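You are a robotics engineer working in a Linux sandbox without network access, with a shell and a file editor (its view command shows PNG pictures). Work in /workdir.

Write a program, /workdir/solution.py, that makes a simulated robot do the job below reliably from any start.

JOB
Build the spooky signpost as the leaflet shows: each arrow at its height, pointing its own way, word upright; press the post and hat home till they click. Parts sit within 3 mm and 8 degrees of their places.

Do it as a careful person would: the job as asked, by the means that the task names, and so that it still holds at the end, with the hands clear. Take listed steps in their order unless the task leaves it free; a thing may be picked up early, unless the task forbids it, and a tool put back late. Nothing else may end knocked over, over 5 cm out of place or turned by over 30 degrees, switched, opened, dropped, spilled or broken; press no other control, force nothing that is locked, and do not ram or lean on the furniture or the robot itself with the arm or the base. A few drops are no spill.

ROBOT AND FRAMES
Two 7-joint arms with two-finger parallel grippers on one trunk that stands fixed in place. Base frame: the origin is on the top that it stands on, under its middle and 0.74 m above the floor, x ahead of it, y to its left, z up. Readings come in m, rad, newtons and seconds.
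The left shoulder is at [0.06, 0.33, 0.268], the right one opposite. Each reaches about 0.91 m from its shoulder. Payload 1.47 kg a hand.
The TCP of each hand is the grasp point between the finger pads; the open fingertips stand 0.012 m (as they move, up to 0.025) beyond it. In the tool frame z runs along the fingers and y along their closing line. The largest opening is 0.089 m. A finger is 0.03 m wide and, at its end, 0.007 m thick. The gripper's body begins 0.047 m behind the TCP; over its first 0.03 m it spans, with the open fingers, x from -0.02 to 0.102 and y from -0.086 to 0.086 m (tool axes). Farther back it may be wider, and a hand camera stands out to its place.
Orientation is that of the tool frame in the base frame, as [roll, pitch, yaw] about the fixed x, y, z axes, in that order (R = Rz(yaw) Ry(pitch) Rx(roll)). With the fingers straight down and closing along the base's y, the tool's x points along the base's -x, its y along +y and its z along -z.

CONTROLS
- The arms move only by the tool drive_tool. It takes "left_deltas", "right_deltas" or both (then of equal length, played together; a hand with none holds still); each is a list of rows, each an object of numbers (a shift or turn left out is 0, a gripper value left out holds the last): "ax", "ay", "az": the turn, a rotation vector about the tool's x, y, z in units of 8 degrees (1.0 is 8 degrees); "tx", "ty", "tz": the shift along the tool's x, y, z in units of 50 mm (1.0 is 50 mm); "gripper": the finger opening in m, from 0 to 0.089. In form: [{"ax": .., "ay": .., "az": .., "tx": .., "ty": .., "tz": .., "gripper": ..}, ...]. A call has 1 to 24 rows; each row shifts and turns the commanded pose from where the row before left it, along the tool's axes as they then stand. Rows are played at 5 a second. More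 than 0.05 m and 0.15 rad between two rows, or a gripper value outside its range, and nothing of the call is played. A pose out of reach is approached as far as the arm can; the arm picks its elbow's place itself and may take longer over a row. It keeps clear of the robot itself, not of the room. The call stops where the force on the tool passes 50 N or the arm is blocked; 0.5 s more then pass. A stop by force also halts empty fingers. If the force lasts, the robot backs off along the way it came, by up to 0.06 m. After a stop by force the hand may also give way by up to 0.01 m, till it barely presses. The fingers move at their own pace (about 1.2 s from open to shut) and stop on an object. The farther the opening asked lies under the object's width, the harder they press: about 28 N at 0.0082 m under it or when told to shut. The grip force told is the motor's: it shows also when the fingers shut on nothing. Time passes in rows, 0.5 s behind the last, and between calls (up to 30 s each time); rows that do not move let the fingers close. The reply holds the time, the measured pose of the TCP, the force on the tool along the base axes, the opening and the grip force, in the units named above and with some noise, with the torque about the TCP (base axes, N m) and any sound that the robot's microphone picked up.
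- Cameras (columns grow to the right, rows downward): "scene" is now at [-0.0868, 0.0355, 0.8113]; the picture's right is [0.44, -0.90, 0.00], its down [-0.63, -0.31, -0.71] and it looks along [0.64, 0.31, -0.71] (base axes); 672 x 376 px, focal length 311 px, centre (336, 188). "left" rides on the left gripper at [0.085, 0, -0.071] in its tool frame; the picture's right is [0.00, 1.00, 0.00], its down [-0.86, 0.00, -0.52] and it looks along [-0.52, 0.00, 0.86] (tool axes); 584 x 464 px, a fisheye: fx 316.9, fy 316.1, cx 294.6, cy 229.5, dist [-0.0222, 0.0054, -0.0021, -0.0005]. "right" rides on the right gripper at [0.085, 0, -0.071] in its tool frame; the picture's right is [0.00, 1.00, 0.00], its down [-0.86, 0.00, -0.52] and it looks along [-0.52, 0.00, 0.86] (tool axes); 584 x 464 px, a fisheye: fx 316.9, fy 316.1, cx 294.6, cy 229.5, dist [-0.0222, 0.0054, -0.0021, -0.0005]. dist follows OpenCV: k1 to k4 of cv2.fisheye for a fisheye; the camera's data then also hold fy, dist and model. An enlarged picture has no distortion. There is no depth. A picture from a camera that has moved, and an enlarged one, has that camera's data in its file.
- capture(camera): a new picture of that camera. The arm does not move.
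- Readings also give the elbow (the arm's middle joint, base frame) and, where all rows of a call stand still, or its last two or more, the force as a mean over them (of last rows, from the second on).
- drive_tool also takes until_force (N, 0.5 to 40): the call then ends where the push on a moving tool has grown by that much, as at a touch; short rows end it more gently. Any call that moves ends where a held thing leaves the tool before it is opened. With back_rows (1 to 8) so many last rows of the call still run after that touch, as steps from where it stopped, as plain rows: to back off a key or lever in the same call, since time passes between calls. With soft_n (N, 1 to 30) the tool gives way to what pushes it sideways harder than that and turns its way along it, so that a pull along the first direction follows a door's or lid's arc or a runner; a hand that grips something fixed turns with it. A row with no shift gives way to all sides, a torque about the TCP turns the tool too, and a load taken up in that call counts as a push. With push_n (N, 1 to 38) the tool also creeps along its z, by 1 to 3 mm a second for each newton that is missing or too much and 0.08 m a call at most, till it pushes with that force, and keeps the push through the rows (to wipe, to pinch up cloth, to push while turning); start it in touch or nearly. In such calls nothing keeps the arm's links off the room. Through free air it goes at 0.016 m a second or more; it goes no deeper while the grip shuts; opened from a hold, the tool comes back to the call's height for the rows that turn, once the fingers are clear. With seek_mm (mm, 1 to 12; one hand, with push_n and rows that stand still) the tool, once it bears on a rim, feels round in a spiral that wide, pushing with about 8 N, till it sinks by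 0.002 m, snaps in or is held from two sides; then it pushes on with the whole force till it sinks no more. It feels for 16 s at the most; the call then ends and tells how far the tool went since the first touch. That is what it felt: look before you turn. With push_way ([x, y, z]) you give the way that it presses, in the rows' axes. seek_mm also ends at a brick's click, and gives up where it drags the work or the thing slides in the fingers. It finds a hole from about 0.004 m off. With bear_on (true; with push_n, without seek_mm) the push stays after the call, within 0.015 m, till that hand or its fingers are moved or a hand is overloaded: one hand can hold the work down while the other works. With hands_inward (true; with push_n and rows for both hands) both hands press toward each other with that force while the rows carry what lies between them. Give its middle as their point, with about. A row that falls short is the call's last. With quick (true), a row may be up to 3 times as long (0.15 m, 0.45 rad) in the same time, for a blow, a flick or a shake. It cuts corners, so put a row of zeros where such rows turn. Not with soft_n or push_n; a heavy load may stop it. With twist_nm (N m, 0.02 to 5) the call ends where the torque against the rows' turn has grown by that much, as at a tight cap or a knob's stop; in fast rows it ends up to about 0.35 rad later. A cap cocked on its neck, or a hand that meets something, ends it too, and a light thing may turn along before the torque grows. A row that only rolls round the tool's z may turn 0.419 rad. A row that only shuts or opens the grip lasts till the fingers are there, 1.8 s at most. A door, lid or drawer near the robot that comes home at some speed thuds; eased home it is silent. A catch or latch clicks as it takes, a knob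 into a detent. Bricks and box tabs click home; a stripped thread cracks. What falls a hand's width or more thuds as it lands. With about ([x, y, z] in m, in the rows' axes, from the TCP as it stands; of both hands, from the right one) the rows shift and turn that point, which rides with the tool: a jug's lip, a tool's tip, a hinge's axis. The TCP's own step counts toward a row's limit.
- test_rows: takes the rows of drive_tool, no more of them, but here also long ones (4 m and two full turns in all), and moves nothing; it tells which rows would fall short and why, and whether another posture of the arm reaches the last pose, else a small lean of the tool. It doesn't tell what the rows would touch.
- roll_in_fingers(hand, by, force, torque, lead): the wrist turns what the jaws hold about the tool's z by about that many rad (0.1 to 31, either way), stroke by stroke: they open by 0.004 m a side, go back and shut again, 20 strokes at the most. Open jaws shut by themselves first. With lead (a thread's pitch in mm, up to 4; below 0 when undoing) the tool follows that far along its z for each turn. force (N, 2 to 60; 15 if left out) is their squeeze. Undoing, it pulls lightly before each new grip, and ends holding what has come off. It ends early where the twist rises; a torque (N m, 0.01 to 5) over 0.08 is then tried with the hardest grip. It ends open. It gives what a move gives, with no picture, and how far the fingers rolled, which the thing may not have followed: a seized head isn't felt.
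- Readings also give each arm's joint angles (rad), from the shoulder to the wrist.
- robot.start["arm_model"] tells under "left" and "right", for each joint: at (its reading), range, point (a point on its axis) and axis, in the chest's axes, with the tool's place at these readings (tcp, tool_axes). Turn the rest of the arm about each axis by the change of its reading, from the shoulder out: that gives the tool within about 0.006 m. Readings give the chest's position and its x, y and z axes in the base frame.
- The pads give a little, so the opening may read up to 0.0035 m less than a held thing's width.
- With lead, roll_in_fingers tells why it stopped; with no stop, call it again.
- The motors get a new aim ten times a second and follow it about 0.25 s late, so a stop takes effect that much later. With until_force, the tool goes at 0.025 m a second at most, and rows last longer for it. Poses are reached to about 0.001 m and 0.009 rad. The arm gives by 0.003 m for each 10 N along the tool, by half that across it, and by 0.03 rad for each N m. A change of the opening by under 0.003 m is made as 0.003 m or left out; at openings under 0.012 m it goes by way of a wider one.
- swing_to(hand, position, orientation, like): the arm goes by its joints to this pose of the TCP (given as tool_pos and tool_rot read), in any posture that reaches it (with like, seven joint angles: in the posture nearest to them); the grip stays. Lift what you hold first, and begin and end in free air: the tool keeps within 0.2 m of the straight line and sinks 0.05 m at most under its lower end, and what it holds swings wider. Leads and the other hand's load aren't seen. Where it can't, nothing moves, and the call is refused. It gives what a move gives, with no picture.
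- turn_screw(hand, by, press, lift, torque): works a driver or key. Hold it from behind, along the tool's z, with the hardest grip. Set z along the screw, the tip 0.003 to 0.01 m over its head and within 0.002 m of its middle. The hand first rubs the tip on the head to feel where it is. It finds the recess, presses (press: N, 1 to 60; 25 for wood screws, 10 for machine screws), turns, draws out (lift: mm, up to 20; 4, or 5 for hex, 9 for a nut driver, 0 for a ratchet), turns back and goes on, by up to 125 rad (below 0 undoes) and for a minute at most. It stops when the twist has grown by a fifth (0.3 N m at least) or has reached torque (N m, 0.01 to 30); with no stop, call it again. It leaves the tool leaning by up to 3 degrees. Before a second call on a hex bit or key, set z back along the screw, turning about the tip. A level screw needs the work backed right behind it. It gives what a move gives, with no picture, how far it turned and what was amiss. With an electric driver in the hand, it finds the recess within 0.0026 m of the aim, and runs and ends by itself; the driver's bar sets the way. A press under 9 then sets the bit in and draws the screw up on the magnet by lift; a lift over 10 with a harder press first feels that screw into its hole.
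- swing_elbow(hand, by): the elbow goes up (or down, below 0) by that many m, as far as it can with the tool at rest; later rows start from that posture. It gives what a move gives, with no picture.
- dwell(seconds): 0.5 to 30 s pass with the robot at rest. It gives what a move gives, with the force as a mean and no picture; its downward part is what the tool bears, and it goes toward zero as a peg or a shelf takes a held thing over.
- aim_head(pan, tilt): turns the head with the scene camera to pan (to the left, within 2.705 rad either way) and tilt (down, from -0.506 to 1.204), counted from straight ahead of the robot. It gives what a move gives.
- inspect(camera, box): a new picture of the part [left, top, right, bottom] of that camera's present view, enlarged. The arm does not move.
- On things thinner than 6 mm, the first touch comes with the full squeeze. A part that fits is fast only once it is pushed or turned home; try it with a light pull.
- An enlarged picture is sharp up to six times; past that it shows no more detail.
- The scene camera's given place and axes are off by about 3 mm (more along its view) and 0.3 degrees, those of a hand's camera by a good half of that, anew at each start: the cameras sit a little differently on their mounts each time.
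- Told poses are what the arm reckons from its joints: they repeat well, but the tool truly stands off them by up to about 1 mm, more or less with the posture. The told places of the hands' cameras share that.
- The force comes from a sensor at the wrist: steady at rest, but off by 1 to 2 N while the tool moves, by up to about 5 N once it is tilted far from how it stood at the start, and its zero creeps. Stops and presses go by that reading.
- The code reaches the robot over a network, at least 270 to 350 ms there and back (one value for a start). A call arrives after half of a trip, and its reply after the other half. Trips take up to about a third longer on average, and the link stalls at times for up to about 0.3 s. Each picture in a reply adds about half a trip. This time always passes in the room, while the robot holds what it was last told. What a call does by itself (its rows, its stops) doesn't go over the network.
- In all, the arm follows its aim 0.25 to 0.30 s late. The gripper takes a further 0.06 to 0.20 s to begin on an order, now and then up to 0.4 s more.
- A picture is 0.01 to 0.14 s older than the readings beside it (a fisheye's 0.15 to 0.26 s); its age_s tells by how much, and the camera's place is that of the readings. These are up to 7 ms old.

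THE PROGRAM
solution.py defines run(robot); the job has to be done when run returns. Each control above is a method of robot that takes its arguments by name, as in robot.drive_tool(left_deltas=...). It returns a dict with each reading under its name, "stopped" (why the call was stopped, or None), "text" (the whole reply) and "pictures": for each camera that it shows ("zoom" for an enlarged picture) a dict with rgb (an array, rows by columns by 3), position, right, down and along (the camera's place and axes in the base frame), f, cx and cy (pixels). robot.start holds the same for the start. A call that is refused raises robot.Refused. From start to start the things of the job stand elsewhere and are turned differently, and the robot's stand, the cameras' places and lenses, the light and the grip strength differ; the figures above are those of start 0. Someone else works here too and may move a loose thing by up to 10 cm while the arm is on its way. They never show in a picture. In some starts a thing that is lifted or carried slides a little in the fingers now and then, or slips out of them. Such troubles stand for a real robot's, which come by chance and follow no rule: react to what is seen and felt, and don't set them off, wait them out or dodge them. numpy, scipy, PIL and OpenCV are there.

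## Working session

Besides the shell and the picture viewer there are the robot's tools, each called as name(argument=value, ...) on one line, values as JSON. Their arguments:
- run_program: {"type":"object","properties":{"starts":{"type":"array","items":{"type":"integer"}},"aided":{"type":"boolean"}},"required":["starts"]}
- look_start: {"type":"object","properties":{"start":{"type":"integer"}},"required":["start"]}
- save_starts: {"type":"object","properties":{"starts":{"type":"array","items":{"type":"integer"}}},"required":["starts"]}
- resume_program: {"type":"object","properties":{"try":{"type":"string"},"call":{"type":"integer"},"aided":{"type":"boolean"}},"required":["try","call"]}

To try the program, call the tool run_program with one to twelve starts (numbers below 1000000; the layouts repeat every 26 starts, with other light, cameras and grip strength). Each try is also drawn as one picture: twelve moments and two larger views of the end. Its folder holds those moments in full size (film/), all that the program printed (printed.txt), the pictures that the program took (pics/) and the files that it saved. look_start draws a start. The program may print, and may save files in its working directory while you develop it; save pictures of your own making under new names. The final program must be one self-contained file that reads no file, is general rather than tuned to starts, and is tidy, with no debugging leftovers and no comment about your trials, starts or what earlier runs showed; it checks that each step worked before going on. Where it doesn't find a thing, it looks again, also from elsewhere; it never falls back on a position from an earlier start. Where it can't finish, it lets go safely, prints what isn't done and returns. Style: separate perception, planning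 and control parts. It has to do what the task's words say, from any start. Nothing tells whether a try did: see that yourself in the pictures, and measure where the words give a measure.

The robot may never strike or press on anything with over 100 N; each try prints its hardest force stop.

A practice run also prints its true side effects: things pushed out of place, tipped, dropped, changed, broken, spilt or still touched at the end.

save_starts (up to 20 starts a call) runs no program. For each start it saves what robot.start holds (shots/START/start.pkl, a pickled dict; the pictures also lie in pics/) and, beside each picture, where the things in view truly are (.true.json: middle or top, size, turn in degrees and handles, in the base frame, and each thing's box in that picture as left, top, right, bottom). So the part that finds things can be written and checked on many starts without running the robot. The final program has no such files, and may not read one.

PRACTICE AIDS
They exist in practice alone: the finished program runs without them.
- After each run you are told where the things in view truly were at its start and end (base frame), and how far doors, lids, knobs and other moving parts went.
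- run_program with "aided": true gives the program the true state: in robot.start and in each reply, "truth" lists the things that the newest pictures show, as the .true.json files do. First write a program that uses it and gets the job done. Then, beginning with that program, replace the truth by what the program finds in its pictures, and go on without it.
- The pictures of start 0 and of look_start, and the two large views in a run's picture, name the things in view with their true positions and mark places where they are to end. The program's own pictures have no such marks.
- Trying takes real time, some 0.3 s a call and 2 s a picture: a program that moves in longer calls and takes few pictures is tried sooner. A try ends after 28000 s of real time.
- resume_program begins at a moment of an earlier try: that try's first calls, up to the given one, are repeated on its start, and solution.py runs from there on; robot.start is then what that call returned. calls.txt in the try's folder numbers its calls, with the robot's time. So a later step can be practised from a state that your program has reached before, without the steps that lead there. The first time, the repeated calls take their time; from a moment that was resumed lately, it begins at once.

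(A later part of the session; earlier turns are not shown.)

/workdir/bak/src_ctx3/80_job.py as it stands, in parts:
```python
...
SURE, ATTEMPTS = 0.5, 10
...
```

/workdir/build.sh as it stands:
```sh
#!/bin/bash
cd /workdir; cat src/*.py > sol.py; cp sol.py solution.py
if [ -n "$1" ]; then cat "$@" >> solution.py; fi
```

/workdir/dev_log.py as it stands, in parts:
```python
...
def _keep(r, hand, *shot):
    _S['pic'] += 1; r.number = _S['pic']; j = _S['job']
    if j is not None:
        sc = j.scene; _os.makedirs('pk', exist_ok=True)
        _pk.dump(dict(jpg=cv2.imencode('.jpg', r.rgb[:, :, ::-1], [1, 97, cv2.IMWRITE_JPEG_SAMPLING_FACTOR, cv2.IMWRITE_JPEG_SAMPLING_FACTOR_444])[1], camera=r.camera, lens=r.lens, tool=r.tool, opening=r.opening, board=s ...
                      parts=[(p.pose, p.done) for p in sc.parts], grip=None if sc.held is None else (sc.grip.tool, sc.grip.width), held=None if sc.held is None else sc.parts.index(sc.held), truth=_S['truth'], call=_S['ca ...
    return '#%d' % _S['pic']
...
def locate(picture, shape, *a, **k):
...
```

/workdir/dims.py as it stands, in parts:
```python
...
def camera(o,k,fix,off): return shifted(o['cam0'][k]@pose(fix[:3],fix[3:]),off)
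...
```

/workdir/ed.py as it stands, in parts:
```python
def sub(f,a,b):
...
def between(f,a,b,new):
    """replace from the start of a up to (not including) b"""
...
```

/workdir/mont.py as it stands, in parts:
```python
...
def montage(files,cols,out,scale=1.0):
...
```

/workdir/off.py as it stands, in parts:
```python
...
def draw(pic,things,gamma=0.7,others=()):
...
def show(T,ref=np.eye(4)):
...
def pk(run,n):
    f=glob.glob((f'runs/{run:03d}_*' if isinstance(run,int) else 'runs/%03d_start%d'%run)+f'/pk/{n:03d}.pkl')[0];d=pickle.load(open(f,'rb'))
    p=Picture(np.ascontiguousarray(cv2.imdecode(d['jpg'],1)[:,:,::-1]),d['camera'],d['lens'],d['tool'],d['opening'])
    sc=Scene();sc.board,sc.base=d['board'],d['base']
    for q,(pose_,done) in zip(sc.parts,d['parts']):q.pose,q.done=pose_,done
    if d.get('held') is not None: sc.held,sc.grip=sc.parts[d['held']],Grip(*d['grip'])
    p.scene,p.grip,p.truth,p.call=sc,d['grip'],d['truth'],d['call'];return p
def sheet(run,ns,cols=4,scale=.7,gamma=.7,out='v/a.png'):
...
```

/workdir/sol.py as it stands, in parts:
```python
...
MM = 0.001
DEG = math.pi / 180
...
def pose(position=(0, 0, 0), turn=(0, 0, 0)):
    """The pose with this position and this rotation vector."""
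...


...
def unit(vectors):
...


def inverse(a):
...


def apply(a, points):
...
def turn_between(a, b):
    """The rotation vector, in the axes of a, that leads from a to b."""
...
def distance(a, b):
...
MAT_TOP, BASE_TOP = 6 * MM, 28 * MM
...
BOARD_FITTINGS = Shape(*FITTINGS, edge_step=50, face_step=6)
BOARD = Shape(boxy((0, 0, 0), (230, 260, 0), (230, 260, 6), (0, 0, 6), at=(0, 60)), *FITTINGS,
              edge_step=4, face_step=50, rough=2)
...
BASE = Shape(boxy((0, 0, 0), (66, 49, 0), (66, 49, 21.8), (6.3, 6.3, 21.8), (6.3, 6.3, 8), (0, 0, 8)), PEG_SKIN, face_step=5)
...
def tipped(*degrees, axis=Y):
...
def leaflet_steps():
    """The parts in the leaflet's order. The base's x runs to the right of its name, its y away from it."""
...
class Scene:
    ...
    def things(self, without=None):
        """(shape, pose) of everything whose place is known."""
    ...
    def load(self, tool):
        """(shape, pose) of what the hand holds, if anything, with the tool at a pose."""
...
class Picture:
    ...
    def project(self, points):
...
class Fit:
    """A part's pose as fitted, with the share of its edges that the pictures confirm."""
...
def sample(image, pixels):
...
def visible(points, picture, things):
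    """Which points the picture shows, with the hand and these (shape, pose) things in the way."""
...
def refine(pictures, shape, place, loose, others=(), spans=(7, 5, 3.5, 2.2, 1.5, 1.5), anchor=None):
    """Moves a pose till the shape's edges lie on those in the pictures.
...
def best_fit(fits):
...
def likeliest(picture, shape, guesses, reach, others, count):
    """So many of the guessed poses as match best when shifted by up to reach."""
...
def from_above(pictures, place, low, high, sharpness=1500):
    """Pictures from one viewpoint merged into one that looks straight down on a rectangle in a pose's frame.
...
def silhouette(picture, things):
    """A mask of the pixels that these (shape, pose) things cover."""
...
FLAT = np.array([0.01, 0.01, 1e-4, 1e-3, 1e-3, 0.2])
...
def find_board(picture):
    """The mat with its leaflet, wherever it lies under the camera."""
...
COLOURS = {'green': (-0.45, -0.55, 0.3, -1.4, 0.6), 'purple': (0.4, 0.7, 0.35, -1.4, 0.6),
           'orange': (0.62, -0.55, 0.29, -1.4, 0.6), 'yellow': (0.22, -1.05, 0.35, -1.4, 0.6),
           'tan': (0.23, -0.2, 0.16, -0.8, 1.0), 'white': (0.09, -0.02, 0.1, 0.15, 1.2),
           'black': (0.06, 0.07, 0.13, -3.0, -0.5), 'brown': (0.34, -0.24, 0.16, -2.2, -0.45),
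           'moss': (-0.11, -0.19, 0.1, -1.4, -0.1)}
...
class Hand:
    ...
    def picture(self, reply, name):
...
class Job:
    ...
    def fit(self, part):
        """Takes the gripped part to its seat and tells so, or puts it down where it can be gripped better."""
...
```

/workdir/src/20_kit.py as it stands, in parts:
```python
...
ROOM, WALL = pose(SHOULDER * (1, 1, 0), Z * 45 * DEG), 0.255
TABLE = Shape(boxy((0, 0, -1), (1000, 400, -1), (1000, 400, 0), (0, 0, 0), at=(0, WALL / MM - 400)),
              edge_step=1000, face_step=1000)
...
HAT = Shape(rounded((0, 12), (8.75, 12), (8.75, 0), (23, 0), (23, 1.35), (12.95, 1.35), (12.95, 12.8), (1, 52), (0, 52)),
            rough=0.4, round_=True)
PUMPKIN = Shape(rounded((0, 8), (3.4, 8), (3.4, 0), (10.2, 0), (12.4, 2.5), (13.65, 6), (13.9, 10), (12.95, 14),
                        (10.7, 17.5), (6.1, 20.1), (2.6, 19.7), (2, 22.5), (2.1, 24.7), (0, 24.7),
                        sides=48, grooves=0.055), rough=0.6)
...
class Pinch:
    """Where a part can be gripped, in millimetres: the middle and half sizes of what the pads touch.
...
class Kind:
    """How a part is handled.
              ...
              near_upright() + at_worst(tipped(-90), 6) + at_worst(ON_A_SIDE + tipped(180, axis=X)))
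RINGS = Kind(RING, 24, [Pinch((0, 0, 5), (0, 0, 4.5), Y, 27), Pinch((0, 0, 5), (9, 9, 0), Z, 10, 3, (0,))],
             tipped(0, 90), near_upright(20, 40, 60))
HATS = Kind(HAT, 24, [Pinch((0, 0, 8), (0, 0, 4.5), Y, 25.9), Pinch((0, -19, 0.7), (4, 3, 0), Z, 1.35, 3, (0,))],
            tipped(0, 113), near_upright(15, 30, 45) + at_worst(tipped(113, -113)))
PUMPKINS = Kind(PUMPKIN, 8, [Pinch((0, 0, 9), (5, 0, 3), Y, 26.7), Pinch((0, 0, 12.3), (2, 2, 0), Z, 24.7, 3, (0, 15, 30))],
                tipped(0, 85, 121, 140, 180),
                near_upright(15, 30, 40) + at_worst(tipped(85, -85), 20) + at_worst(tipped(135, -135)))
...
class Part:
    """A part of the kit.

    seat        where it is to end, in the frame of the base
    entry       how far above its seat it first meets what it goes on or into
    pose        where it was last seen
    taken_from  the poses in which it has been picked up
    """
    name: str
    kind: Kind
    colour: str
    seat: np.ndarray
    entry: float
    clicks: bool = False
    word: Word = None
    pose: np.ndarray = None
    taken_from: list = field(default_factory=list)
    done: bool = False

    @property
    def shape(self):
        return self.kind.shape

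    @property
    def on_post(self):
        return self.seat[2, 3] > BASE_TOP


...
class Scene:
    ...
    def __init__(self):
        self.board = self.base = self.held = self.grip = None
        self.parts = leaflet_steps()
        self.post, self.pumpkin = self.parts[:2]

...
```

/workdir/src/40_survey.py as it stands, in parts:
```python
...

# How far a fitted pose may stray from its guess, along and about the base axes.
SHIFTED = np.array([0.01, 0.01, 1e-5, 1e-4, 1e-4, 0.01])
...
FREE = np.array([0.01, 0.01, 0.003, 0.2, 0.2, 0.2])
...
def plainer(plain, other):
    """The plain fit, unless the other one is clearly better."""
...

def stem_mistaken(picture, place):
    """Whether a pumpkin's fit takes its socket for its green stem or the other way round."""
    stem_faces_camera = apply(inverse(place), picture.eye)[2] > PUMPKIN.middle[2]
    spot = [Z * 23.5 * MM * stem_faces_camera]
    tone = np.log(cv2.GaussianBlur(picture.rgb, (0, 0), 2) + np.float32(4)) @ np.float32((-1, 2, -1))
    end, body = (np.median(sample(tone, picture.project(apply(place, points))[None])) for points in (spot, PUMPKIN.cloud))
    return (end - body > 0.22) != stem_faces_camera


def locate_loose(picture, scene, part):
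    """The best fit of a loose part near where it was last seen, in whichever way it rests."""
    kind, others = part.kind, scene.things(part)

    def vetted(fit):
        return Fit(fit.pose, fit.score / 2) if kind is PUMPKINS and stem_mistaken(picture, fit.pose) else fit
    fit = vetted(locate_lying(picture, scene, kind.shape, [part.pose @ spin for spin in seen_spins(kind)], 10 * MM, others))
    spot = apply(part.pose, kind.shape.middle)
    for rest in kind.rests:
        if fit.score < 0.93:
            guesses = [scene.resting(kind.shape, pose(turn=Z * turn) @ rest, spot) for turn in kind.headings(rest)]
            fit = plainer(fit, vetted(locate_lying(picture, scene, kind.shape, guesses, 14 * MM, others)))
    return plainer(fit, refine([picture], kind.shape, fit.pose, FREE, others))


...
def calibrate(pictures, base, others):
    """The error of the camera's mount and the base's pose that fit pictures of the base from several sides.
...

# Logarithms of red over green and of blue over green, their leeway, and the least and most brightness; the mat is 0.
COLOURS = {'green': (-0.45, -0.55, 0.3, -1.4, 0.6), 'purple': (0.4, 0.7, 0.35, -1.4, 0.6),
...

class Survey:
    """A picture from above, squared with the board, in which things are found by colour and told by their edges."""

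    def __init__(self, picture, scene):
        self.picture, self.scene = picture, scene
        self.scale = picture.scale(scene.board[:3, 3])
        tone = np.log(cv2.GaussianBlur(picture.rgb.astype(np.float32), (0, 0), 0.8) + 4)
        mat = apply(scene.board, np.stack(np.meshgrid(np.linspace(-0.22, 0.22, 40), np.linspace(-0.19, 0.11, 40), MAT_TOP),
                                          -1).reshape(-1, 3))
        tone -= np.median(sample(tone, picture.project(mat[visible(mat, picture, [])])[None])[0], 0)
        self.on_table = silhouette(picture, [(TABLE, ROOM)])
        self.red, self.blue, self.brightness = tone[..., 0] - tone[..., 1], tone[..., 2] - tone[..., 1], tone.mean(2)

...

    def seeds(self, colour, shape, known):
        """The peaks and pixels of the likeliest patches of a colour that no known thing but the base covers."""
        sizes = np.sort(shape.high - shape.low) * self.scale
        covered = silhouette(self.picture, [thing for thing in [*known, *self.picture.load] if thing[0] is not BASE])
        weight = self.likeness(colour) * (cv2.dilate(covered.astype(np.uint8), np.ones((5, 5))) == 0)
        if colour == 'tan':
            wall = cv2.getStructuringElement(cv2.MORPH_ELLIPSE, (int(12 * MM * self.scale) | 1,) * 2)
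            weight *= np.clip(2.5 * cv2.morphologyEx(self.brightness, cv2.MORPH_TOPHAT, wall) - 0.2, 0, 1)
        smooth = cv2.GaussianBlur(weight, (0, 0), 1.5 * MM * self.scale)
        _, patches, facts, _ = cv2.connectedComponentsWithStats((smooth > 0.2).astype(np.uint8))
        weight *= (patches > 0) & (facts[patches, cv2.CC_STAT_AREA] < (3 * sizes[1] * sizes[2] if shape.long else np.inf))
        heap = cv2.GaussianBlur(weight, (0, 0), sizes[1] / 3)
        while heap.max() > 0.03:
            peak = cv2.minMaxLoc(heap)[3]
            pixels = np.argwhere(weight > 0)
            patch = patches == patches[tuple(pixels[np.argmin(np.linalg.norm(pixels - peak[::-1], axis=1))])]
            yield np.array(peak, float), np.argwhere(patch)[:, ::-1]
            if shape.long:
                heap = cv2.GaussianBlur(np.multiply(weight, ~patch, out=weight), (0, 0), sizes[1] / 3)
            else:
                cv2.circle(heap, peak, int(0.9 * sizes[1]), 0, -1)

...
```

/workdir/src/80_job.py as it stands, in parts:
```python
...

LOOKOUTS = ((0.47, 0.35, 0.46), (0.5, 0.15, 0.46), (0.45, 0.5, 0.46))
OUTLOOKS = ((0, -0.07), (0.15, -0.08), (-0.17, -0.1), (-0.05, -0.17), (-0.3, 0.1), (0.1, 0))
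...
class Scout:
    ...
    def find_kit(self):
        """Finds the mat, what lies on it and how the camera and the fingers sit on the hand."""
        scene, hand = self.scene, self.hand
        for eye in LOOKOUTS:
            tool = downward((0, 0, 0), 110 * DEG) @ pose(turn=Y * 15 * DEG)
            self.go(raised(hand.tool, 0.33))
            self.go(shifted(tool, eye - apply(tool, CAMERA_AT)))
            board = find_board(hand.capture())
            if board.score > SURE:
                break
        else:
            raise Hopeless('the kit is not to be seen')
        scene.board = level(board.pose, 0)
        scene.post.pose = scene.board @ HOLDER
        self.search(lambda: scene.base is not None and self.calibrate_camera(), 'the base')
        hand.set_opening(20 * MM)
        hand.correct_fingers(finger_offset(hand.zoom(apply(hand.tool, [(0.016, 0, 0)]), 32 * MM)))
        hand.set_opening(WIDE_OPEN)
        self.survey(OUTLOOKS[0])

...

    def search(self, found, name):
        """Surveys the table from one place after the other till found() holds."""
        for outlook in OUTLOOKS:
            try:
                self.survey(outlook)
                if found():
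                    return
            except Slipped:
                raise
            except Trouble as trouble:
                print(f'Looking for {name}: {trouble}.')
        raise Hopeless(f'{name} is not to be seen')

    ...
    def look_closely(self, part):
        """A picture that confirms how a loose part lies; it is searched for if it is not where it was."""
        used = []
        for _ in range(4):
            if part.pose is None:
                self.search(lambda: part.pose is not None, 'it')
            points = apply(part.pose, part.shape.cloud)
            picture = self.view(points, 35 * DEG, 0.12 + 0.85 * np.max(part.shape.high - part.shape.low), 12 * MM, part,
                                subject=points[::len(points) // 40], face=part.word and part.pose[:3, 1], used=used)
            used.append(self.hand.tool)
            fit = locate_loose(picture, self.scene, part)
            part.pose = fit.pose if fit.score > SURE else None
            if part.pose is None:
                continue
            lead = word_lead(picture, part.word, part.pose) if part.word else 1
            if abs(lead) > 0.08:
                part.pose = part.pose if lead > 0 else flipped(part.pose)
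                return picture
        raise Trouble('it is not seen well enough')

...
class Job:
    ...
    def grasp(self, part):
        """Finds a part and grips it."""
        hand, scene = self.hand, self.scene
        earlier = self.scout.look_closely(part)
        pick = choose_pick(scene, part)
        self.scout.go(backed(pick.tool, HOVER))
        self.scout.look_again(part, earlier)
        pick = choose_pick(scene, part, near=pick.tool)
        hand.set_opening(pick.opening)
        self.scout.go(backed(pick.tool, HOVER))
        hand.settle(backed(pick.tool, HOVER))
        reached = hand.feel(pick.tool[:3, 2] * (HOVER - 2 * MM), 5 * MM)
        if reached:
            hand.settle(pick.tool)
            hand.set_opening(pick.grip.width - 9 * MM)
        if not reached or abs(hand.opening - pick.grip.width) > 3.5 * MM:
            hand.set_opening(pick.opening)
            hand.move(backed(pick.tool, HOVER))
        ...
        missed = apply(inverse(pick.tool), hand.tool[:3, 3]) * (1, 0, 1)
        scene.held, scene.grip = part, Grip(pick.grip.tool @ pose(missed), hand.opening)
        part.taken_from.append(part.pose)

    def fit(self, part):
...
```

View /workdir/v/b.png

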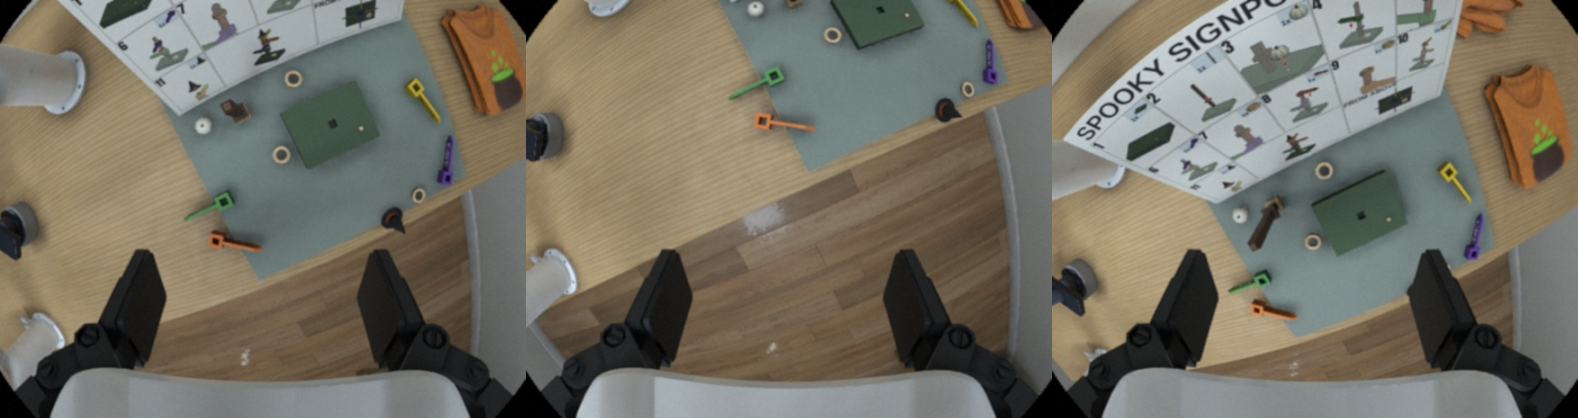

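```bash
cd /workdir && grep -h find_board runs/0*/log.txt | awk '{print $4}' | sort | uniq -c | tr '\n' ' '; echo; python -c "
from off import *
ims=[]
for run,n in (((26,100),1),((26,100),3),((26,99),1)):
    p=pk(run,n);below=pose(p.eye*(1,1,0));view=from_above([p],below,(-.5,-.5),(.5,.5),600)
    f=find_board(p);print(f.score,show(f.pose))
    b=[t for t in p.truth if t['name']=='signpost base'][0];T=pose((*b['centre'][:2],0),Z*b['yaw']*DEG)
    g=refine([view],BOARD,T,FLAT);print(' true start',g.score,show(g.pose))
    ims.append(draw(view,[(BOARD,g.pose)]))
montage(ims,3,'v/b.png',0.9)
"
```

```text
      1 0.26       1 0.35       1 0.50       1 0.54       1 0.55       4 0.59       1 0.60       1 0.63       1 0.64       1 0.66       1 0.67       3 0.69       2 0.70       2 0.71       5 0.73       1 0.74       3 0.76       2 0.77       2 0.78       1 0.79       2 0.80       1 0.82 
0.4830025239156431 [564.52 395.51  -0.01] ypr [46.61  0.    0.  ]
 true start 0.48015081116607944 [564.58 395.51  -0.01] ypr [46.62  0.    0.  ]
0.3356939929072216 [157.58 693.17  -0.  ] ypr [110.39   0.    -0.  ]
 true start 0.3849628481107075 [561.73 391.34  -0.  ] ypr [46.54  0.   -0.  ]
0.6314852095336394 [549.08 404.36  -0.03] ypr [44.81 -0.    0.01]
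 true start 0.6312091403258943 [549.09 404.33  -0.03] ypr [44.81 -0.    0.01]
```

View /workdir/v/b.png

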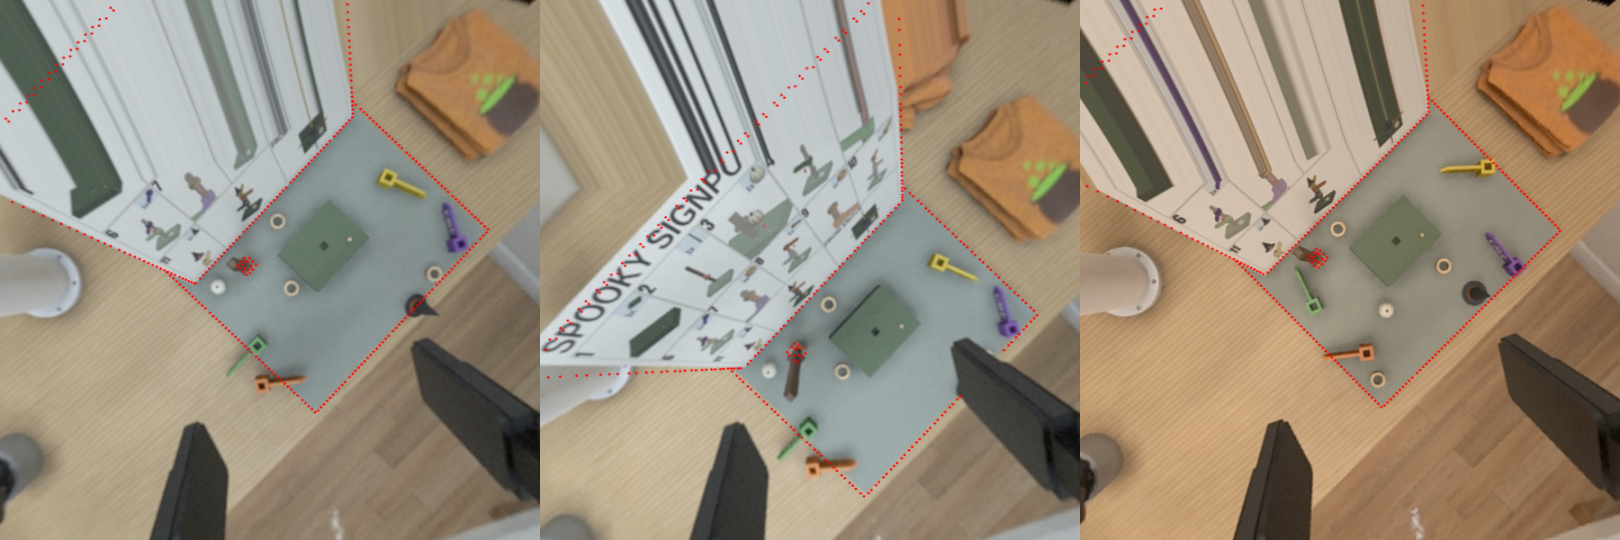

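```bash
cd /workdir && cat ed.py && python - <<'E'
from ed import *
between('src/40_survey.py','def find_board(picture):','def calibrate(','''def tones(picture, blur):
    """The logarithms of red over green and of blue over green, and that of the brightness."""
    tone = np.log(cv2.GaussianBlur(picture.rgb.astype(np.float32), (0, 0), blur) + 4)
    return tone @ np.float32([(1, 0, 1 / 3), (-1, -1, 1 / 3), (0, 1, 1 / 3)])


def rim_share(picture, board):
    """The share of the mat's free rim at which the picture is bluer inside than outside."""
    corners = np.array([(-230, 110), (-230, -200), (230, -200), (230, 110)]) * MM
    sides = [np.linspace(a, b, 40)[2:-2, None] + np.outer((8 * MM, -8 * MM), unit(b - a)[::-1] * (-1, 1))
             for a, b in zip(corners, corners[1:])]
    pairs = apply(board, np.pad(np.concatenate(sides), ((0, 0), (0, 0), (0, 1))))
    seen = visible(pairs[:, 0], picture, []) & visible(pairs[:, 1], picture, [])
    inside, outside = sample(tones(picture, 1) @ np.float32((-1, 1, 0)), picture.project(pairs)).T
    return np.sum(seen & (inside > outside + 0.12)) / max(seen.sum(), 0.7 * len(pairs))


def find_board(picture):
    """The mat with its leaflet, wherever it lies under the camera."""
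    below = pose(picture.eye * (1, 1, 0))
    view = from_above([picture], below, (-0.5, -0.5), (0.5, 0.5), sharpness=600)
    starts = likeliest(view, BOARD, [below @ turn for turn in tipped(*range(0, 360, 4), axis=Z)], 0.3, (), 16)
    fits = [locate(view, BOARD, [start], 0.02, FLAT * (9, 9, 1, 1, 1, 1)) for start in starts]
    return best_fit(Fit(fit.pose, (fit.score + 2 * rim_share(picture, fit.pose)) / 3) for fit in fits)


''')
E
./build.sh dev_log.py; cat > t_board.py <<'E'
from off import *
import glob,sys,re
L=[(int(m[1]),int(m[2]),1) for f in sorted(glob.glob('runs/02*/pk/001.pkl')) for m in [re.match(r'runs/(\d+)_start(\d+)/',f)] if m]+[(26,100,2),(26,100,3)]
for r,s,n in L[int(sys.argv[1])::2]:
    p=pk((r,s),n)
    b=[t for t in p.truth if t['name']=='signpost base']
    if p.scene.board is not None or not b: continue
    b=b[0];T=pose((*b['centre'][:2],0),Z*b['yaw']*DEG)
    below=pose(p.eye*(1,1,0));view=from_above([p],below,(-.5,-.5),(.5,.5),600)
    starts = likeliest(view, BOARD, [below @ turn for turn in tipped(*range(0, 360, 4), axis=Z)], 0.3, (), 16)
    fits = [locate(view, BOARD, [start], 0.02, FLAT * (9, 9, 1, 1, 1, 1)) for start in starts]
    ok=[distance(f.pose,T)<.012 and abs(turn_between(f.pose,T)[2])<.05 for f in fits]
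    sc=[(f.score,rim_share(p,f.pose)) for f in fits]
    best=lambda L:max(L,key=lambda x:x[0]+2*x[1],default=(0,0))
    print(r,s,n,'true %.2f %.2f'%best([x for x,o in zip(sc,ok) if o]),'false %.2f %.2f'%best([x for x,o in zip(sc,ok) if not o]),'rank',ok.index(True) if any(ok) else None,flush=True)
E
export OMP_NUM_THREADS=1; (python t_board.py 0 > /tmp/a 2>&1 & python t_board.py 1 > /tmp/b 2>&1; wait); cat /tmp/a /tmp/b
```

```text
def sub(f,a,b):
    f='src/'+f if f[0].isdigit() else f
    s=open(f).read(); assert s.count(a)==1,(f,a[:60],s.count(a)); open(f,'w').write(s.replace(a,b))
def between(f,a,b,new):
    """replace from the start of a up to (not including) b"""
    f='src/'+f if f[0].isdigit() else f
    s=open(f).read(); assert s.count(a)==1,(f,a[:60],s.count(a)); i=s.index(a); j=s.index(b,i+1) if b else len(s)
    open(f,'w').write(s[:i]+new+s[j:])
20 53 1 true 0.72 1.00 false 0.68 0.67 rank 0
20 56 1 true 0.70 0.96 false 0.51 0.68 rank 0
20 58 1 true 0.67 0.99 false 0.25 0.29 rank 0
21 60 1 true 0.58 0.91 false 0.23 0.21 rank 2
21 62 1 true 0.54 0.98 false 0.38 0.66 rank 0
21 64 1 true 0.75 0.92 false 0.65 0.60 rank 0
24 86 1 true 0.69 0.92 false 0.22 0.20 rank 0
24 88 1 true 0.70 0.96 false 0.52 0.65 rank 0
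24 90 1 true 0.77 0.91 false 0.70 0.59 rank 0
25 92 1 true 0.67 0.97 false 0.50 0.69 rank 0
25 94 1 true 0.73 0.98 false 0.40 0.08 rank 0
25 96 1 true 0.73 0.85 false 0.48 0.21 rank 0
26 100 1 true 0.48 0.93 false 0.21 0.11 rank 0
26 102 1 true 0.59 1.00 false 0.46 0.70 rank 0
26 98 1 true 0.71 0.95 false 0.59 0.65 rank 0
26 100 2 true 0.00 0.00 false 0.21 0.27 rank None
20 54 1 true 0.59 0.95 false 0.42 0.63 rank 0
20 57 1 true 0.79 0.99 false 0.64 0.70 rank 0
20 59 1 true 0.75 0.86 false 0.62 0.62 rank 0
21 61 1 true 0.79 0.99 false 0.67 0.69 rank 0
21 63 1 true 0.76 1.00 false 0.57 0.66 rank 0
21 65 1 true 0.64 0.99 false 0.42 0.68 rank 0
24 87 1 true 0.73 0.99 false 0.63 0.69 rank 0
24 89 1 true 0.82 1.00 false 0.67 0.67 rank 0
24 91 1 true 0.81 0.97 false 0.67 0.68 rank 0
25 93 1 true 0.77 0.97 false 0.63 0.68 rank 0
25 95 1 true 0.55 0.89 false 0.44 0.58 rank 0
25 97 1 true 0.66 0.95 false 0.48 0.63 rank 0
26 101 1 true 0.70 0.98 false 0.23 0.11 rank 4
26 103 1 true 0.60 0.99 false 0.42 0.66 rank 0
26 99 1 true 0.63 0.94 false 0.53 0.63 rank 0
26 100 3 true 0.00 0.00 false 0.32 0.05 rank None
```

```bash
cd /workdir && python - <<'E'
from ed import *
sub('80_job.py','LOOKOUTS = ((0.47, 0.35, 0.46), (0.5, 0.15, 0.46), (0.45, 0.5, 0.46))','LOOKOUTS = ((0.47, 0.35, 0.46), (0.53, 0.38, 0.46), (0.44, 0.27, 0.46), (0.45, 0.45, 0.46))')
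sub('80_job.py','if board.score > SURE:','if board.score > 0.72:')
E
./build.sh dev_log.py; cat > t_col.py <<'E'
from off import *
import glob,sys,re,pickle
out=[]
for f in sorted(glob.glob('runs/02[01456]*/log.txt')):
    m=re.match(r'runs/(\d+)_start(\d+)/',f);run=(int(m[1]),int(m[2]));n=0;part=None;names=[p.name for p in leaflet_steps()];ref=None
    for l in open(f):
        if m:=re.search(r'picture #(\d+)',l): n=int(m[1])
        if m:=re.search(r'===== (.*)',l): part=names.index(m[1])
        if m:=re.search(r'locate_loose (\S+) \[(.*?)\] ypr\[(.*?)\] ERR\[(.*?)\]',l):
            P=pose(np.array(m[2].split(),float)*MM,Rotation.from_euler('ZYX',np.array(m[3].split(),float),degrees=True).as_rotvec())
            out.append((run,n,part,float(m[1]),P,np.linalg.norm(np.array(m[4].split(),float))))
pickle.dump(out,open('loose.pkl','wb'));print(len(out))
def mat(p,sc):
    pts=apply(sc.board, np.stack(np.meshgrid(np.linspace(-0.22, 0.22, 80), np.linspace(-0.19, 0.11, 80), MAT_TOP),-1).reshape(-1, 3))
    v=visible(pts,p,[]);return (np.median(sample(tones(p,1),p.project(pts[v])[None])[0],0) if v.any() else np.zeros(3)),v.sum()
for run in ((26,103),(25,93),(26,99)):
  for r,n,k,s,P,e in out:
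    if r==run:
        p=pk(r,n);part=p.scene.parts[k];t=tones(p,1);c=silhouette(p,[(part.shape,P)])
        print(r,n,part.name,s,'err %.0f'%e,'mat',*mat(p,p.scene),'part',np.median(t[c],0))
E
python t_col.py | awk 'NR<8 || NR>38'
```

```text
364
(26, 103) 21 post 0.91 err 1 mat [-0.05 -0.1   4.81] 579 part [ 0.27 -0.36  3.67]
(26, 103) 29 pumpkin 0.99 err 1 mat [-0.04 -0.13  4.34] 137 part [ 0.04 -0.16  4.8 ]
(26, 103) 37 green arrow 0.91 err 1 mat [-0.06 -0.1   4.63] 220 part [-0.49 -0.74  3.64]
(26, 103) 39 green arrow 0.6 err 100 mat [-0.05 -0.11  4.65] 155 part [ 0.19 -0.35  4.81]
(26, 103) 40 green arrow 0.6 err 104 mat [-0.05 -0.1   4.68] 206 part [ 0.18 -0.32  4.78]
(26, 103) 41 green arrow 0.6 err 120 mat [-0.05 -0.1   4.6 ] 144 part [-0.05 -0.1   4.61]
(26, 103) 73 green arrow 0.59 err 115 mat [-0.06 -0.1   4.71] 232 part [ 0.18 -0.33  4.79]
(26, 103) 74 green arrow 0.4 err 115 mat [-0.06 -0.1   4.75] 236 part [ 0.18 -0.32  4.86]
(26, 103) 82 green arrow 0.93 err 1 mat [0. 0. 0.] 0 part [-0.36 -0.72  3.96]
(26, 103) 90 first ring 0.99 err 2 mat [-0.04 -0.11  4.53] 178 part [ 0.18 -0.33  4.69]
(26, 103) 98 purple arrow 0.97 err 1 mat [-0.04 -0.1   4.51] 665 part [0.36 0.63 4.2 ]
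(26, 103) 106 second ring 0.99 err 1 mat [-0.05 -0.11  4.59] 179 part [ 0.17 -0.33  4.77]
(26, 103) 114 orange arrow 0.93 err 2 mat [-0.05 -0.11  4.68] 711 part [ 0.59 -0.76  3.62]
(26, 103) 122 third ring 0.91 err 1 mat [-0.06 -0.11  4.55] 12 part [ 0.19 -0.34  4.7 ]
(26, 103) 130 yellow arrow 0.95 err 1 mat [-0.05 -0.11  4.67] 741 part [ 0.17 -0.96  4.04]
(26, 103) 138 hat 0.92 err 1 mat [-0.04 -0.11  4.59] 335 part [ 0.02 -0.06  3.6 ]
(25, 93) 21 post 0.87 err 1 mat [ 0.01 -0.16  4.71] 606 part [ 0.36 -0.41  3.6 ]
(25, 93) 29 pumpkin 0.99 err 2 mat [ 0.02 -0.18  4.26] 170 part [ 0.1  -0.2   4.74]
(25, 93) 37 green arrow 0.95 err 2 mat [ 0.01 -0.16  4.52] 663 part [-0.41 -0.75  3.99]
(25, 93) 46 green arrow 0.95 err 1 mat [ 0.01 -0.16  4.58] 778 part [-0.44 -0.78  3.81]
(25, 93) 54 first ring 0.98 err 1 mat [ 0.02 -0.16  4.49] 166 part [ 0.24 -0.37  4.7 ]
(25, 93) 62 purple arrow 0.95 err 1 mat [ 0.02 -0.15  4.54] 802 part [0.45 0.62 4.12]
(25, 93) 70 second ring 0.99 err 2 mat [ 0.03 -0.17  4.34] 151 part [ 0.25 -0.38  4.59]
(25, 93) 78 orange arrow 0.93 err 2 mat [ 0.02 -0.16  4.57] 772 part [ 0.69 -0.96  3.84]
(25, 93) 86 third ring 0.98 err 1 mat [ 0.01 -0.15  4.48] 41 part [ 0.26 -0.41  4.26]
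(25, 93) 94 yellow arrow 0.96 err 1 mat [ 0.02 -0.16  4.56] 801 part [ 0.24 -1.41  4.1 ]
(25, 93) 102 hat 0.92 err 2 mat [ 0.02 -0.15  4.62] 212 part [ 0.12 -0.11  3.72]
(26, 99) 21 post 0.92 err 2 mat [ 0.06 -0.18  4.81] 542 part [ 0.4  -0.42  3.77]
(26, 99) 29 pumpkin 0.37 err 99 mat [ 0.06 -0.19  4.57] 187 part [ 0.06 -0.18  4.65]
(26, 99) 37 pumpkin 0.99 err 2 mat [ 0.06 -0.19  4.59] 192 part [ 0.14 -0.2   5.  ]
(26, 99) 45 green arrow 0.93 err 1 mat [ 0.06 -0.18  4.65] 591 part [-0.36 -0.76  4.14]
(26, 99) 53 first ring 0.99 err 1 mat [ 0.08 -0.19  4.29] 181 part [ 0.3  -0.41  4.55]
(26, 99) 61 purple arrow 0.94 err 1 mat [ 0.07 -0.18  4.68] 702 part [0.5  0.58 4.2 ]
(26, 99) 69 second ring 0.98 err 1 mat [ 0.08 -0.21  4.34] 126 part [ 0.3  -0.41  4.63]
(26, 99) 77 orange arrow 0.94 err 1 mat [ 0.07 -0.19  4.73] 597 part [ 0.73 -0.91  3.78]
(26, 99) 85 third ring 0.99 err 1 mat [ 0.07 -0.19  4.58] 176 part [ 0.3  -0.4   4.68]
(26, 99) 93 yellow arrow 0.96 err 0 mat [ 0.06 -0.18  4.79] 1032 part [ 0.32 -1.3   3.75]
(26, 99) 101 hat 0.94 err 1 mat [ 0.07 -0.18  4.67] 344 part [ 0.15 -0.12  3.59]
```

```bash
cd /workdir && cat > t_col2.py <<'E'
from off import *
import pickle,collections,glob,re
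L=pickle.load(open('loose.pkl','rb'));ref={}
def mat(p,sc):
    pts=apply(sc.board, np.stack(np.meshgrid(np.linspace(-0.22, 0.22, 40), np.linspace(-0.19, 0.11, 40), MAT_TOP),-1).reshape(-1, 3))
    v=visible(pts,p,[]);return np.median(sample(tones(p,1),p.project(pts[v])[None])[0],0)
R=collections.defaultdict(list)
for r,n,k,s,P,e in L:
    if r not in ref:
        q=[pk(r,i) for i in range(2,5)];q=[x for x in q if 'dist' in x.lens and x.scene.board is not None][0];ref[r]=mat(q,q.scene)
    p=pk(r,n);part=p.scene.parts[k];t=tones(p,1)-ref[r];c=silhouette(p,[(part.shape,P)])&~silhouette(p,[x for x in p.scene.things(part) if x[0] not in (BASE,BOARD_FITTINGS)])
    red, blue, leeway, darkest, brightest = COLOURS[part.colour]
    near=np.exp(-(((t[...,0] - red) ** 2 + (t[...,1] - blue) ** 2) / leeway ** 2) ** 2)
    R[part.colour,e<6].append((round(float(near[c].mean()),2) if c.any() else -1,round(float(np.median(t[c][:,2])),1) if c.any() else -1,s,r[1],n))
for k in sorted(R):
    v=R[k];print(k,len(v),'bright',min(x[1] for x in v),max(x[1] for x in v))
    print('   ',sorted(v)[:4] if k[1] else sorted(v)[-6:]); 
    if k[1]: print('    low scores',sorted(v,key=lambda x:x[2])[:5])
E
python t_col2.py
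```

```text
('black', np.True_) 23 bright -1.4 -1.0
    [(0.63, -1.0, 0.93, 86, 93), (0.66, -1.4, 0.9, 94, 107), (0.67, -1.3, 0.91, 89, 107), (0.68, -1.1, 0.92, 95, 93)]
    low scores [(0.89, -1.1, 0.86, 53, 94), (0.72, -1.2, 0.86, 101, 108), (0.78, -1.3, 0.88, 91, 101), (0.66, -1.4, 0.9, 94, 107), (0.69, -1.2, 0.91, 57, 109)]
('brown', np.False_) 6 bright -0.7 -0.2
    [(0.0, -0.2, 0.44, 61, 131), (0.34, -0.5, 0.41, 61, 80), (0.34, -0.5, 0.43, 61, 72), (0.58, -0.7, 0.28, 61, 123), (0.67, -0.6, 0.69, 61, 174), (0.7, -0.6, 0.73, 61, 63)]
('brown', np.True_) 43 bright -1.3 -0.5
    [(0.66, -0.5, 0.93, 63, 29), (0.67, -0.5, 0.91, 63, 28), (0.67, -0.5, 0.92, 63, 33), (0.67, -0.5, 0.94, 63, 37)]
    low scores [(0.79, -1.0, 0.73, 53, 14), (0.83, -1.1, 0.82, 92, 21), (0.7, -1.2, 0.84, 95, 21), (0.81, -1.1, 0.85, 54, 14), (0.8, -1.1, 0.85, 102, 21)]
('green', np.False_) 36 bright -0.2 0.2
    [(0.0, 0.1, 0.59, 103, 55), (0.0, 0.1, 0.59, 103, 65), (0.0, 0.1, 0.59, 103, 72), (0.0, 0.1, 0.6, 103, 66), (0.0, 0.1, 0.63, 103, 60), (0.0, 0.2, 0.68, 103, 54)]
('green', np.True_) 29 bright -1.1 -0.4
    [(0.63, -0.8, 0.93, 103, 82), (0.68, -1.0, 0.9, 54, 30), (0.76, -1.0, 0.94, 88, 108), (0.78, -0.8, 0.95, 56, 33)]
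    low scores [(0.84, -0.8, 0.89, 59, 32), (0.68, -1.0, 0.9, 54, 30), (0.85, -0.6, 0.9, 87, 37), (0.83, -0.8, 0.91, 88, 126), (0.81, -1.1, 0.91, 103, 37)]
('orange', np.True_) 23 bright -1.2 -0.4
    [(0.35, -0.6, 0.94, 96, 72), (0.42, -0.7, 0.9, 59, 64), (0.47, -0.7, 0.95, 86, 69), (0.48, -0.9, 0.93, 93, 78)]
    low scores [(0.42, -0.7, 0.9, 59, 64), (0.78, -0.8, 0.93, 53, 70), (0.58, -0.7, 0.93, 58, 62), (0.48, -0.9, 0.93, 93, 78), (0.78, -0.8, 0.93, 97, 73)]
('purple', np.True_) 23 bright -1.1 -0.5
    [(0.81, -0.9, 0.94, 88, 152), (0.83, -1.1, 0.94, 90, 53), (0.84, -1.0, 0.91, 97, 57), (0.84, -0.9, 0.92, 91, 61)]
    low scores [(0.85, -0.7, 0.91, 92, 53), (0.84, -0.8, 0.91, 95, 53), (0.84, -1.0, 0.91, 97, 57), (0.84, -0.7, 0.92, 53, 54), (0.84, -0.9, 0.92, 91, 61)]
('tan', np.False_) 1 bright -0.3 -0.3
    [(0.0, -0.3, 0.07, 91, 45)]
('tan', np.True_) 72 bright -0.6 0.2
    [(0.66, -0.3, 0.98, 57, 58), (0.66, -0.1, 0.91, 103, 122), (0.72, -0.4, 0.98, 93, 86), (0.74, -0.3, 0.98, 90, 77)]
    low scores [(0.89, -0.3, 0.89, 53, 78), (0.66, -0.1, 0.91, 103, 122), (0.79, -0.5, 0.96, 94, 77), (0.76, -0.1, 0.96, 95, 45), (0.82, -0.3, 0.97, 58, 54)]
('white', np.False_) 21 bright -0.3 0.1
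    [(0.54, -0.2, 0.49, 65, 119), (0.54, -0.2, 0.51, 65, 161), (0.68, -0.3, 0.09, 57, 24), (0.92, -0.2, 0.85, 88, 56), (0.94, -0.1, 0.88, 88, 92), (0.94, 0.1, 0.8, 88, 60)]
('white', np.True_) 64 bright -0.3 0.2
    [(0.68, -0.1, 0.93, 62, 58), (0.68, 0.0, 0.92, 62, 56), (0.68, -0.0, 0.92, 62, 62), (0.68, 0.1, 0.91, 62, 54)]
    low scores [(0.98, 0.1, 0.7, 88, 49), (0.9, 0.2, 0.86, 64, 52), (0.9, 0.2, 0.87, 64, 51), (0.97, 0.0, 0.88, 61, 200), (0.97, 0.0, 0.88, 61, 203)]
('yellow', np.True_) 23 bright -1.1 -0.6
    [(0.65, -1.0, 0.96, 99, 93), (0.67, -0.8, 0.94, 57, 98), (0.69, -1.0, 0.93, 95, 85), (0.69, -0.7, 0.95, 103, 130)]
    low scores [(0.72, -0.6, 0.86, 59, 80), (0.77, -0.7, 0.91, 56, 87), (0.83, -0.6, 0.92, 102, 93), (0.82, -0.8, 0.93, 91, 93), (0.69, -1.0, 0.93, 95, 85)]
```

```bash
cd /workdir && python - <<'E'
from ed import *
sub('20_kit.py',"Z, 10, 3, (0,))]","Z, 10, 3, (270,))]")
sub('20_kit.py',"""HATS = Kind(HAT, 24, [Pinch((0, 0, 8), (0, 0, 4.5), Y, 25.9), Pinch((0, -19, 0.7), (4, 3, 0), Z, 1.35, 3, (0,))],
""","""HATS = Kind(HAT, 24, [Pinch((0, 0, 8), (0, 0, 4.5), Y, 25.9), Pinch((0, 0, 0.7), (3, 0, 0), Y, 46, 12),
                      Pinch((-19, 0, 0.7), (3, 4, 0), Z, 1.35, 3, (270,))],
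""")
sub('20_kit.py',"Z, 24.7, 3, (0, 15, 30))]","Z, 24.7, 3, (255, 270, 285))]")
sub('20_kit.py',"self.board = self.base = self.held = self.grip = None","self.board = self.mat_tone = self.base = self.held = self.grip = None")
sub('20_kit.py',"""    taken_from  the poses in which it has been picked up
""","""    taken_from  the poses in which it has been picked up
    misses      how often it has not been where it was looked for
""")
sub('20_kit.py',"""    done: bool = False
""","""    misses: int = 0
    done: bool = False
""")
s=open('src/40_survey.py').read()
i=s.index('def tones(');j=s.index('def rim_share');t=s[i:j];s=s[:i]+s[j:]
i=s.index('# Logarithms of red over green');j=s.index('class Survey');c=s[i:j];s=s[:i]+s[j:]
new=c+t+'''def hue_match(tone, colour):
    """How like a colour these tones are, counted from the mat's."""
    red, blue, leeway = COLOURS[colour][:3]
    return np.exp(-(((tone[..., 0] - red) ** 2 + (tone[..., 1] - blue) ** 2) / leeway ** 2) ** 2)


'''
s=s.replace('# How far a fitted pose may stray',new+'# How far a fitted pose may stray')
open('src/40_survey.py','w').write(s)
between('40_survey.py',"def stem_mistaken(","    fit = vetted(locate_lying",'''def stem_mistaken(picture, tone, place):
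    """Whether a pumpkin's fit takes its socket for its green stem or the other way round."""
    stem_faces_camera = apply(inverse(place), picture.eye)[2] > PUMPKIN.middle[2]
    spot = [Z * 23.5 * MM * stem_faces_camera]
    green = cv2.GaussianBlur(-tone[..., 0] - tone[..., 1], (0, 0), 1.7)
    end, body = (np.median(sample(green, picture.project(apply(place, points))[None])) for points in (spot, PUMPKIN.cloud))
    return (end - body > 0.22) != stem_faces_camera


def locate_loose(picture, scene, part):
    """The best fit of a loose part near where it was last seen, in whichever way it rests."""
    kind, others, tone = part.kind, scene.things(part), tones(picture, 1) - scene.mat_tone
    hue = hue_match(tone, part.colour)

    def vetted(fit):
        covered = silhouette(picture, [(kind.shape, fit.pose)])
        mistaken = kind is PUMPKINS and stem_mistaken(picture, tone, fit.pose)
        return Fit(fit.pose, fit.score * min(0.5 if mistaken else 1, 4 * hue[covered].sum() / max(covered.sum(), 1)))
''')
sub('40_survey.py',"return plainer(fit, refine([picture], kind.shape, fit.pose, FREE, others))","return plainer(fit, vetted(refine([picture], kind.shape, fit.pose, FREE, others)))")
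between('40_survey.py',"        tone = np.log(cv2.GaussianBlur(picture.rgb.astype(np.float32), (0, 0), 0.8) + 4)","    def seeds(",'''        tone = tones(picture, 0.8)
        us, vs = np.meshgrid(np.linspace(-0.22, 0.22, 40), np.linspace(-0.19, 0.11, 40))
        mat = apply(scene.board, np.column_stack([us.ravel(), vs.ravel(), np.full(us.size, MAT_TOP)]))
        scene.mat_tone = np.median(sample(tone, picture.project(mat[visible(mat, picture, [])])[None])[0], 0)
        self.tone = tone - scene.mat_tone
        self.brightness = np.ascontiguousarray(self.tone[..., 2])
        self.on_table = silhouette(picture, [(TABLE, ROOM)])

    def likeness(self, colour):
        darkest, brightest = COLOURS[colour][3:]
        return hue_match(self.tone, colour) * ((self.brightness > darkest) & (self.brightness < brightest) & self.on_table)

''')
sub('80_job.py','''    def search(self, found, name):
        """Surveys the table from one place after the other till found() holds."""
        for outlook in OUTLOOKS:
''','''    def search(self, found, name, first=0):
        """Surveys the table from one place after the other till found() holds."""
        for outlook in np.roll(OUTLOOKS, -first, 0):
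''')
sub('80_job.py',"self.search(lambda: part.pose is not None, 'it')","self.search(lambda: part.pose is not None, 'it', first=max(0, part.misses - 1))")
sub('80_job.py',"""            part.pose = fit.pose if fit.score > SURE else None
            if part.pose is None:
                continue
            lead =""","""            if fit.score < 0.62:
                part.pose, part.misses = None, part.misses + 1
                continue
            part.pose = fit.pose
            lead =""")
sub('80_job.py',"""        part.taken_from.append(part.pose)
""","""        part.taken_from, part.misses = [*part.taken_from, part.pose], 0
""")
sub('off.py',"p.scene,p.grip,p.truth,p.call=","sc.mat_tone=d.get('tone');p.scene,p.grip,p.truth,p.call=")
sub('dev_log.py',"board=sc.board, base=sc.base,","board=sc.board, base=sc.base, tone=sc.mat_tone,")
E
./build.sh dev_log.py; export OMP_NUM_THREADS=1; (timeout 550 python t_rec.py 0011399 103,104,119,122,130,138,121 > /tmp/a 2>&1 & timeout 550 python t_rec.py 9 200 216 > /tmp/b 2>&1; wait); cat /tmp/a /tmp/b
```

```text
103 hat rest1 at [  37. -135.] | w46 t52>70 top214 SEAT 6s
104 pumpkin rest2 at [-59. -73.] | w25 t17>16 top56 lay85 | w27 t5>40 top60 lay40 | w27 t0>0 top61 SEAT 11s
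119 hat rest1 at [-80. -60.] | w1 t37>45 top51 lay45 | w26 t0>0 top214 SEAT 31s
122 hat rest1 at [-24. -36.] | w1 t49>45 top60 lay45 | w26 t0>0 top214 SEAT 26s
130 hat rest1 at [-27. -69.] | w46 t52>70 top214 SEAT 3s
138 hat rest1 at [ -82. -109.] | w1 t19>45 top55 lay45 | w26 t0>0 top214 SEAT 17s
121 first ring rest1 at [-7. 25.] | FAIL there is no way to grip it 146s
200 hat rest1 at [-28. -84.] | w1 t19>45 top60 lay45 | w26 t0>0 top214 SEAT 30s
201 hat rest1 at [  66. -105.] | w46 t55>70 top214 SEAT 12s
202 hat rest1 at [23.  6.] | w46 t29>27 top95 lay113 | w46 t69>50 top214 SEAT 99s
203 hat rest1 at [  4. -82.] | w46 t59>60 top214 SEAT 7s
204 hat rest1 at [  68. -192.] | w26 t43>70 top214 SEAT 1s
205 hat rest1 at [ 111. -129.] | w1 t3>45 top57 lay45 | w26 t0>0 top214 SEAT 9s
206 hat rest1 at [  52. -110.] | w46 t65>50 top214 SEAT 4s
207 hat rest1 at [  95. -130.] | w46 t52>70 top214 SEAT 2s
208 hat rest1 at [ 15. -96.] | w26 t43>70 top214 SEAT 2s
209 hat rest0 at [-131. -138.] | w26 t0>0 top214 SEAT 1s
210 hat rest1 at [  90. -157.] | w1 t3>45 top57 lay45 | w26 t0>0 top214 SEAT 9s
211 hat rest0 at [-11. -81.] | w26 t10>10 top214 SEAT 8s
212 hat rest1 at [-28. -23.] | FAIL there is no way to grip it 113s
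213 hat rest0 at [  24. -108.] | w26 t0>0 top214 SEAT 2s
214 hat rest1 at [ -2. -89.] | w1 t27>45 top56 lay45 | w26 t0>0 top214 SEAT 11s
215 hat rest1 at [ -11. -122.] | w46 t44>70 top214 SEAT 29s
```

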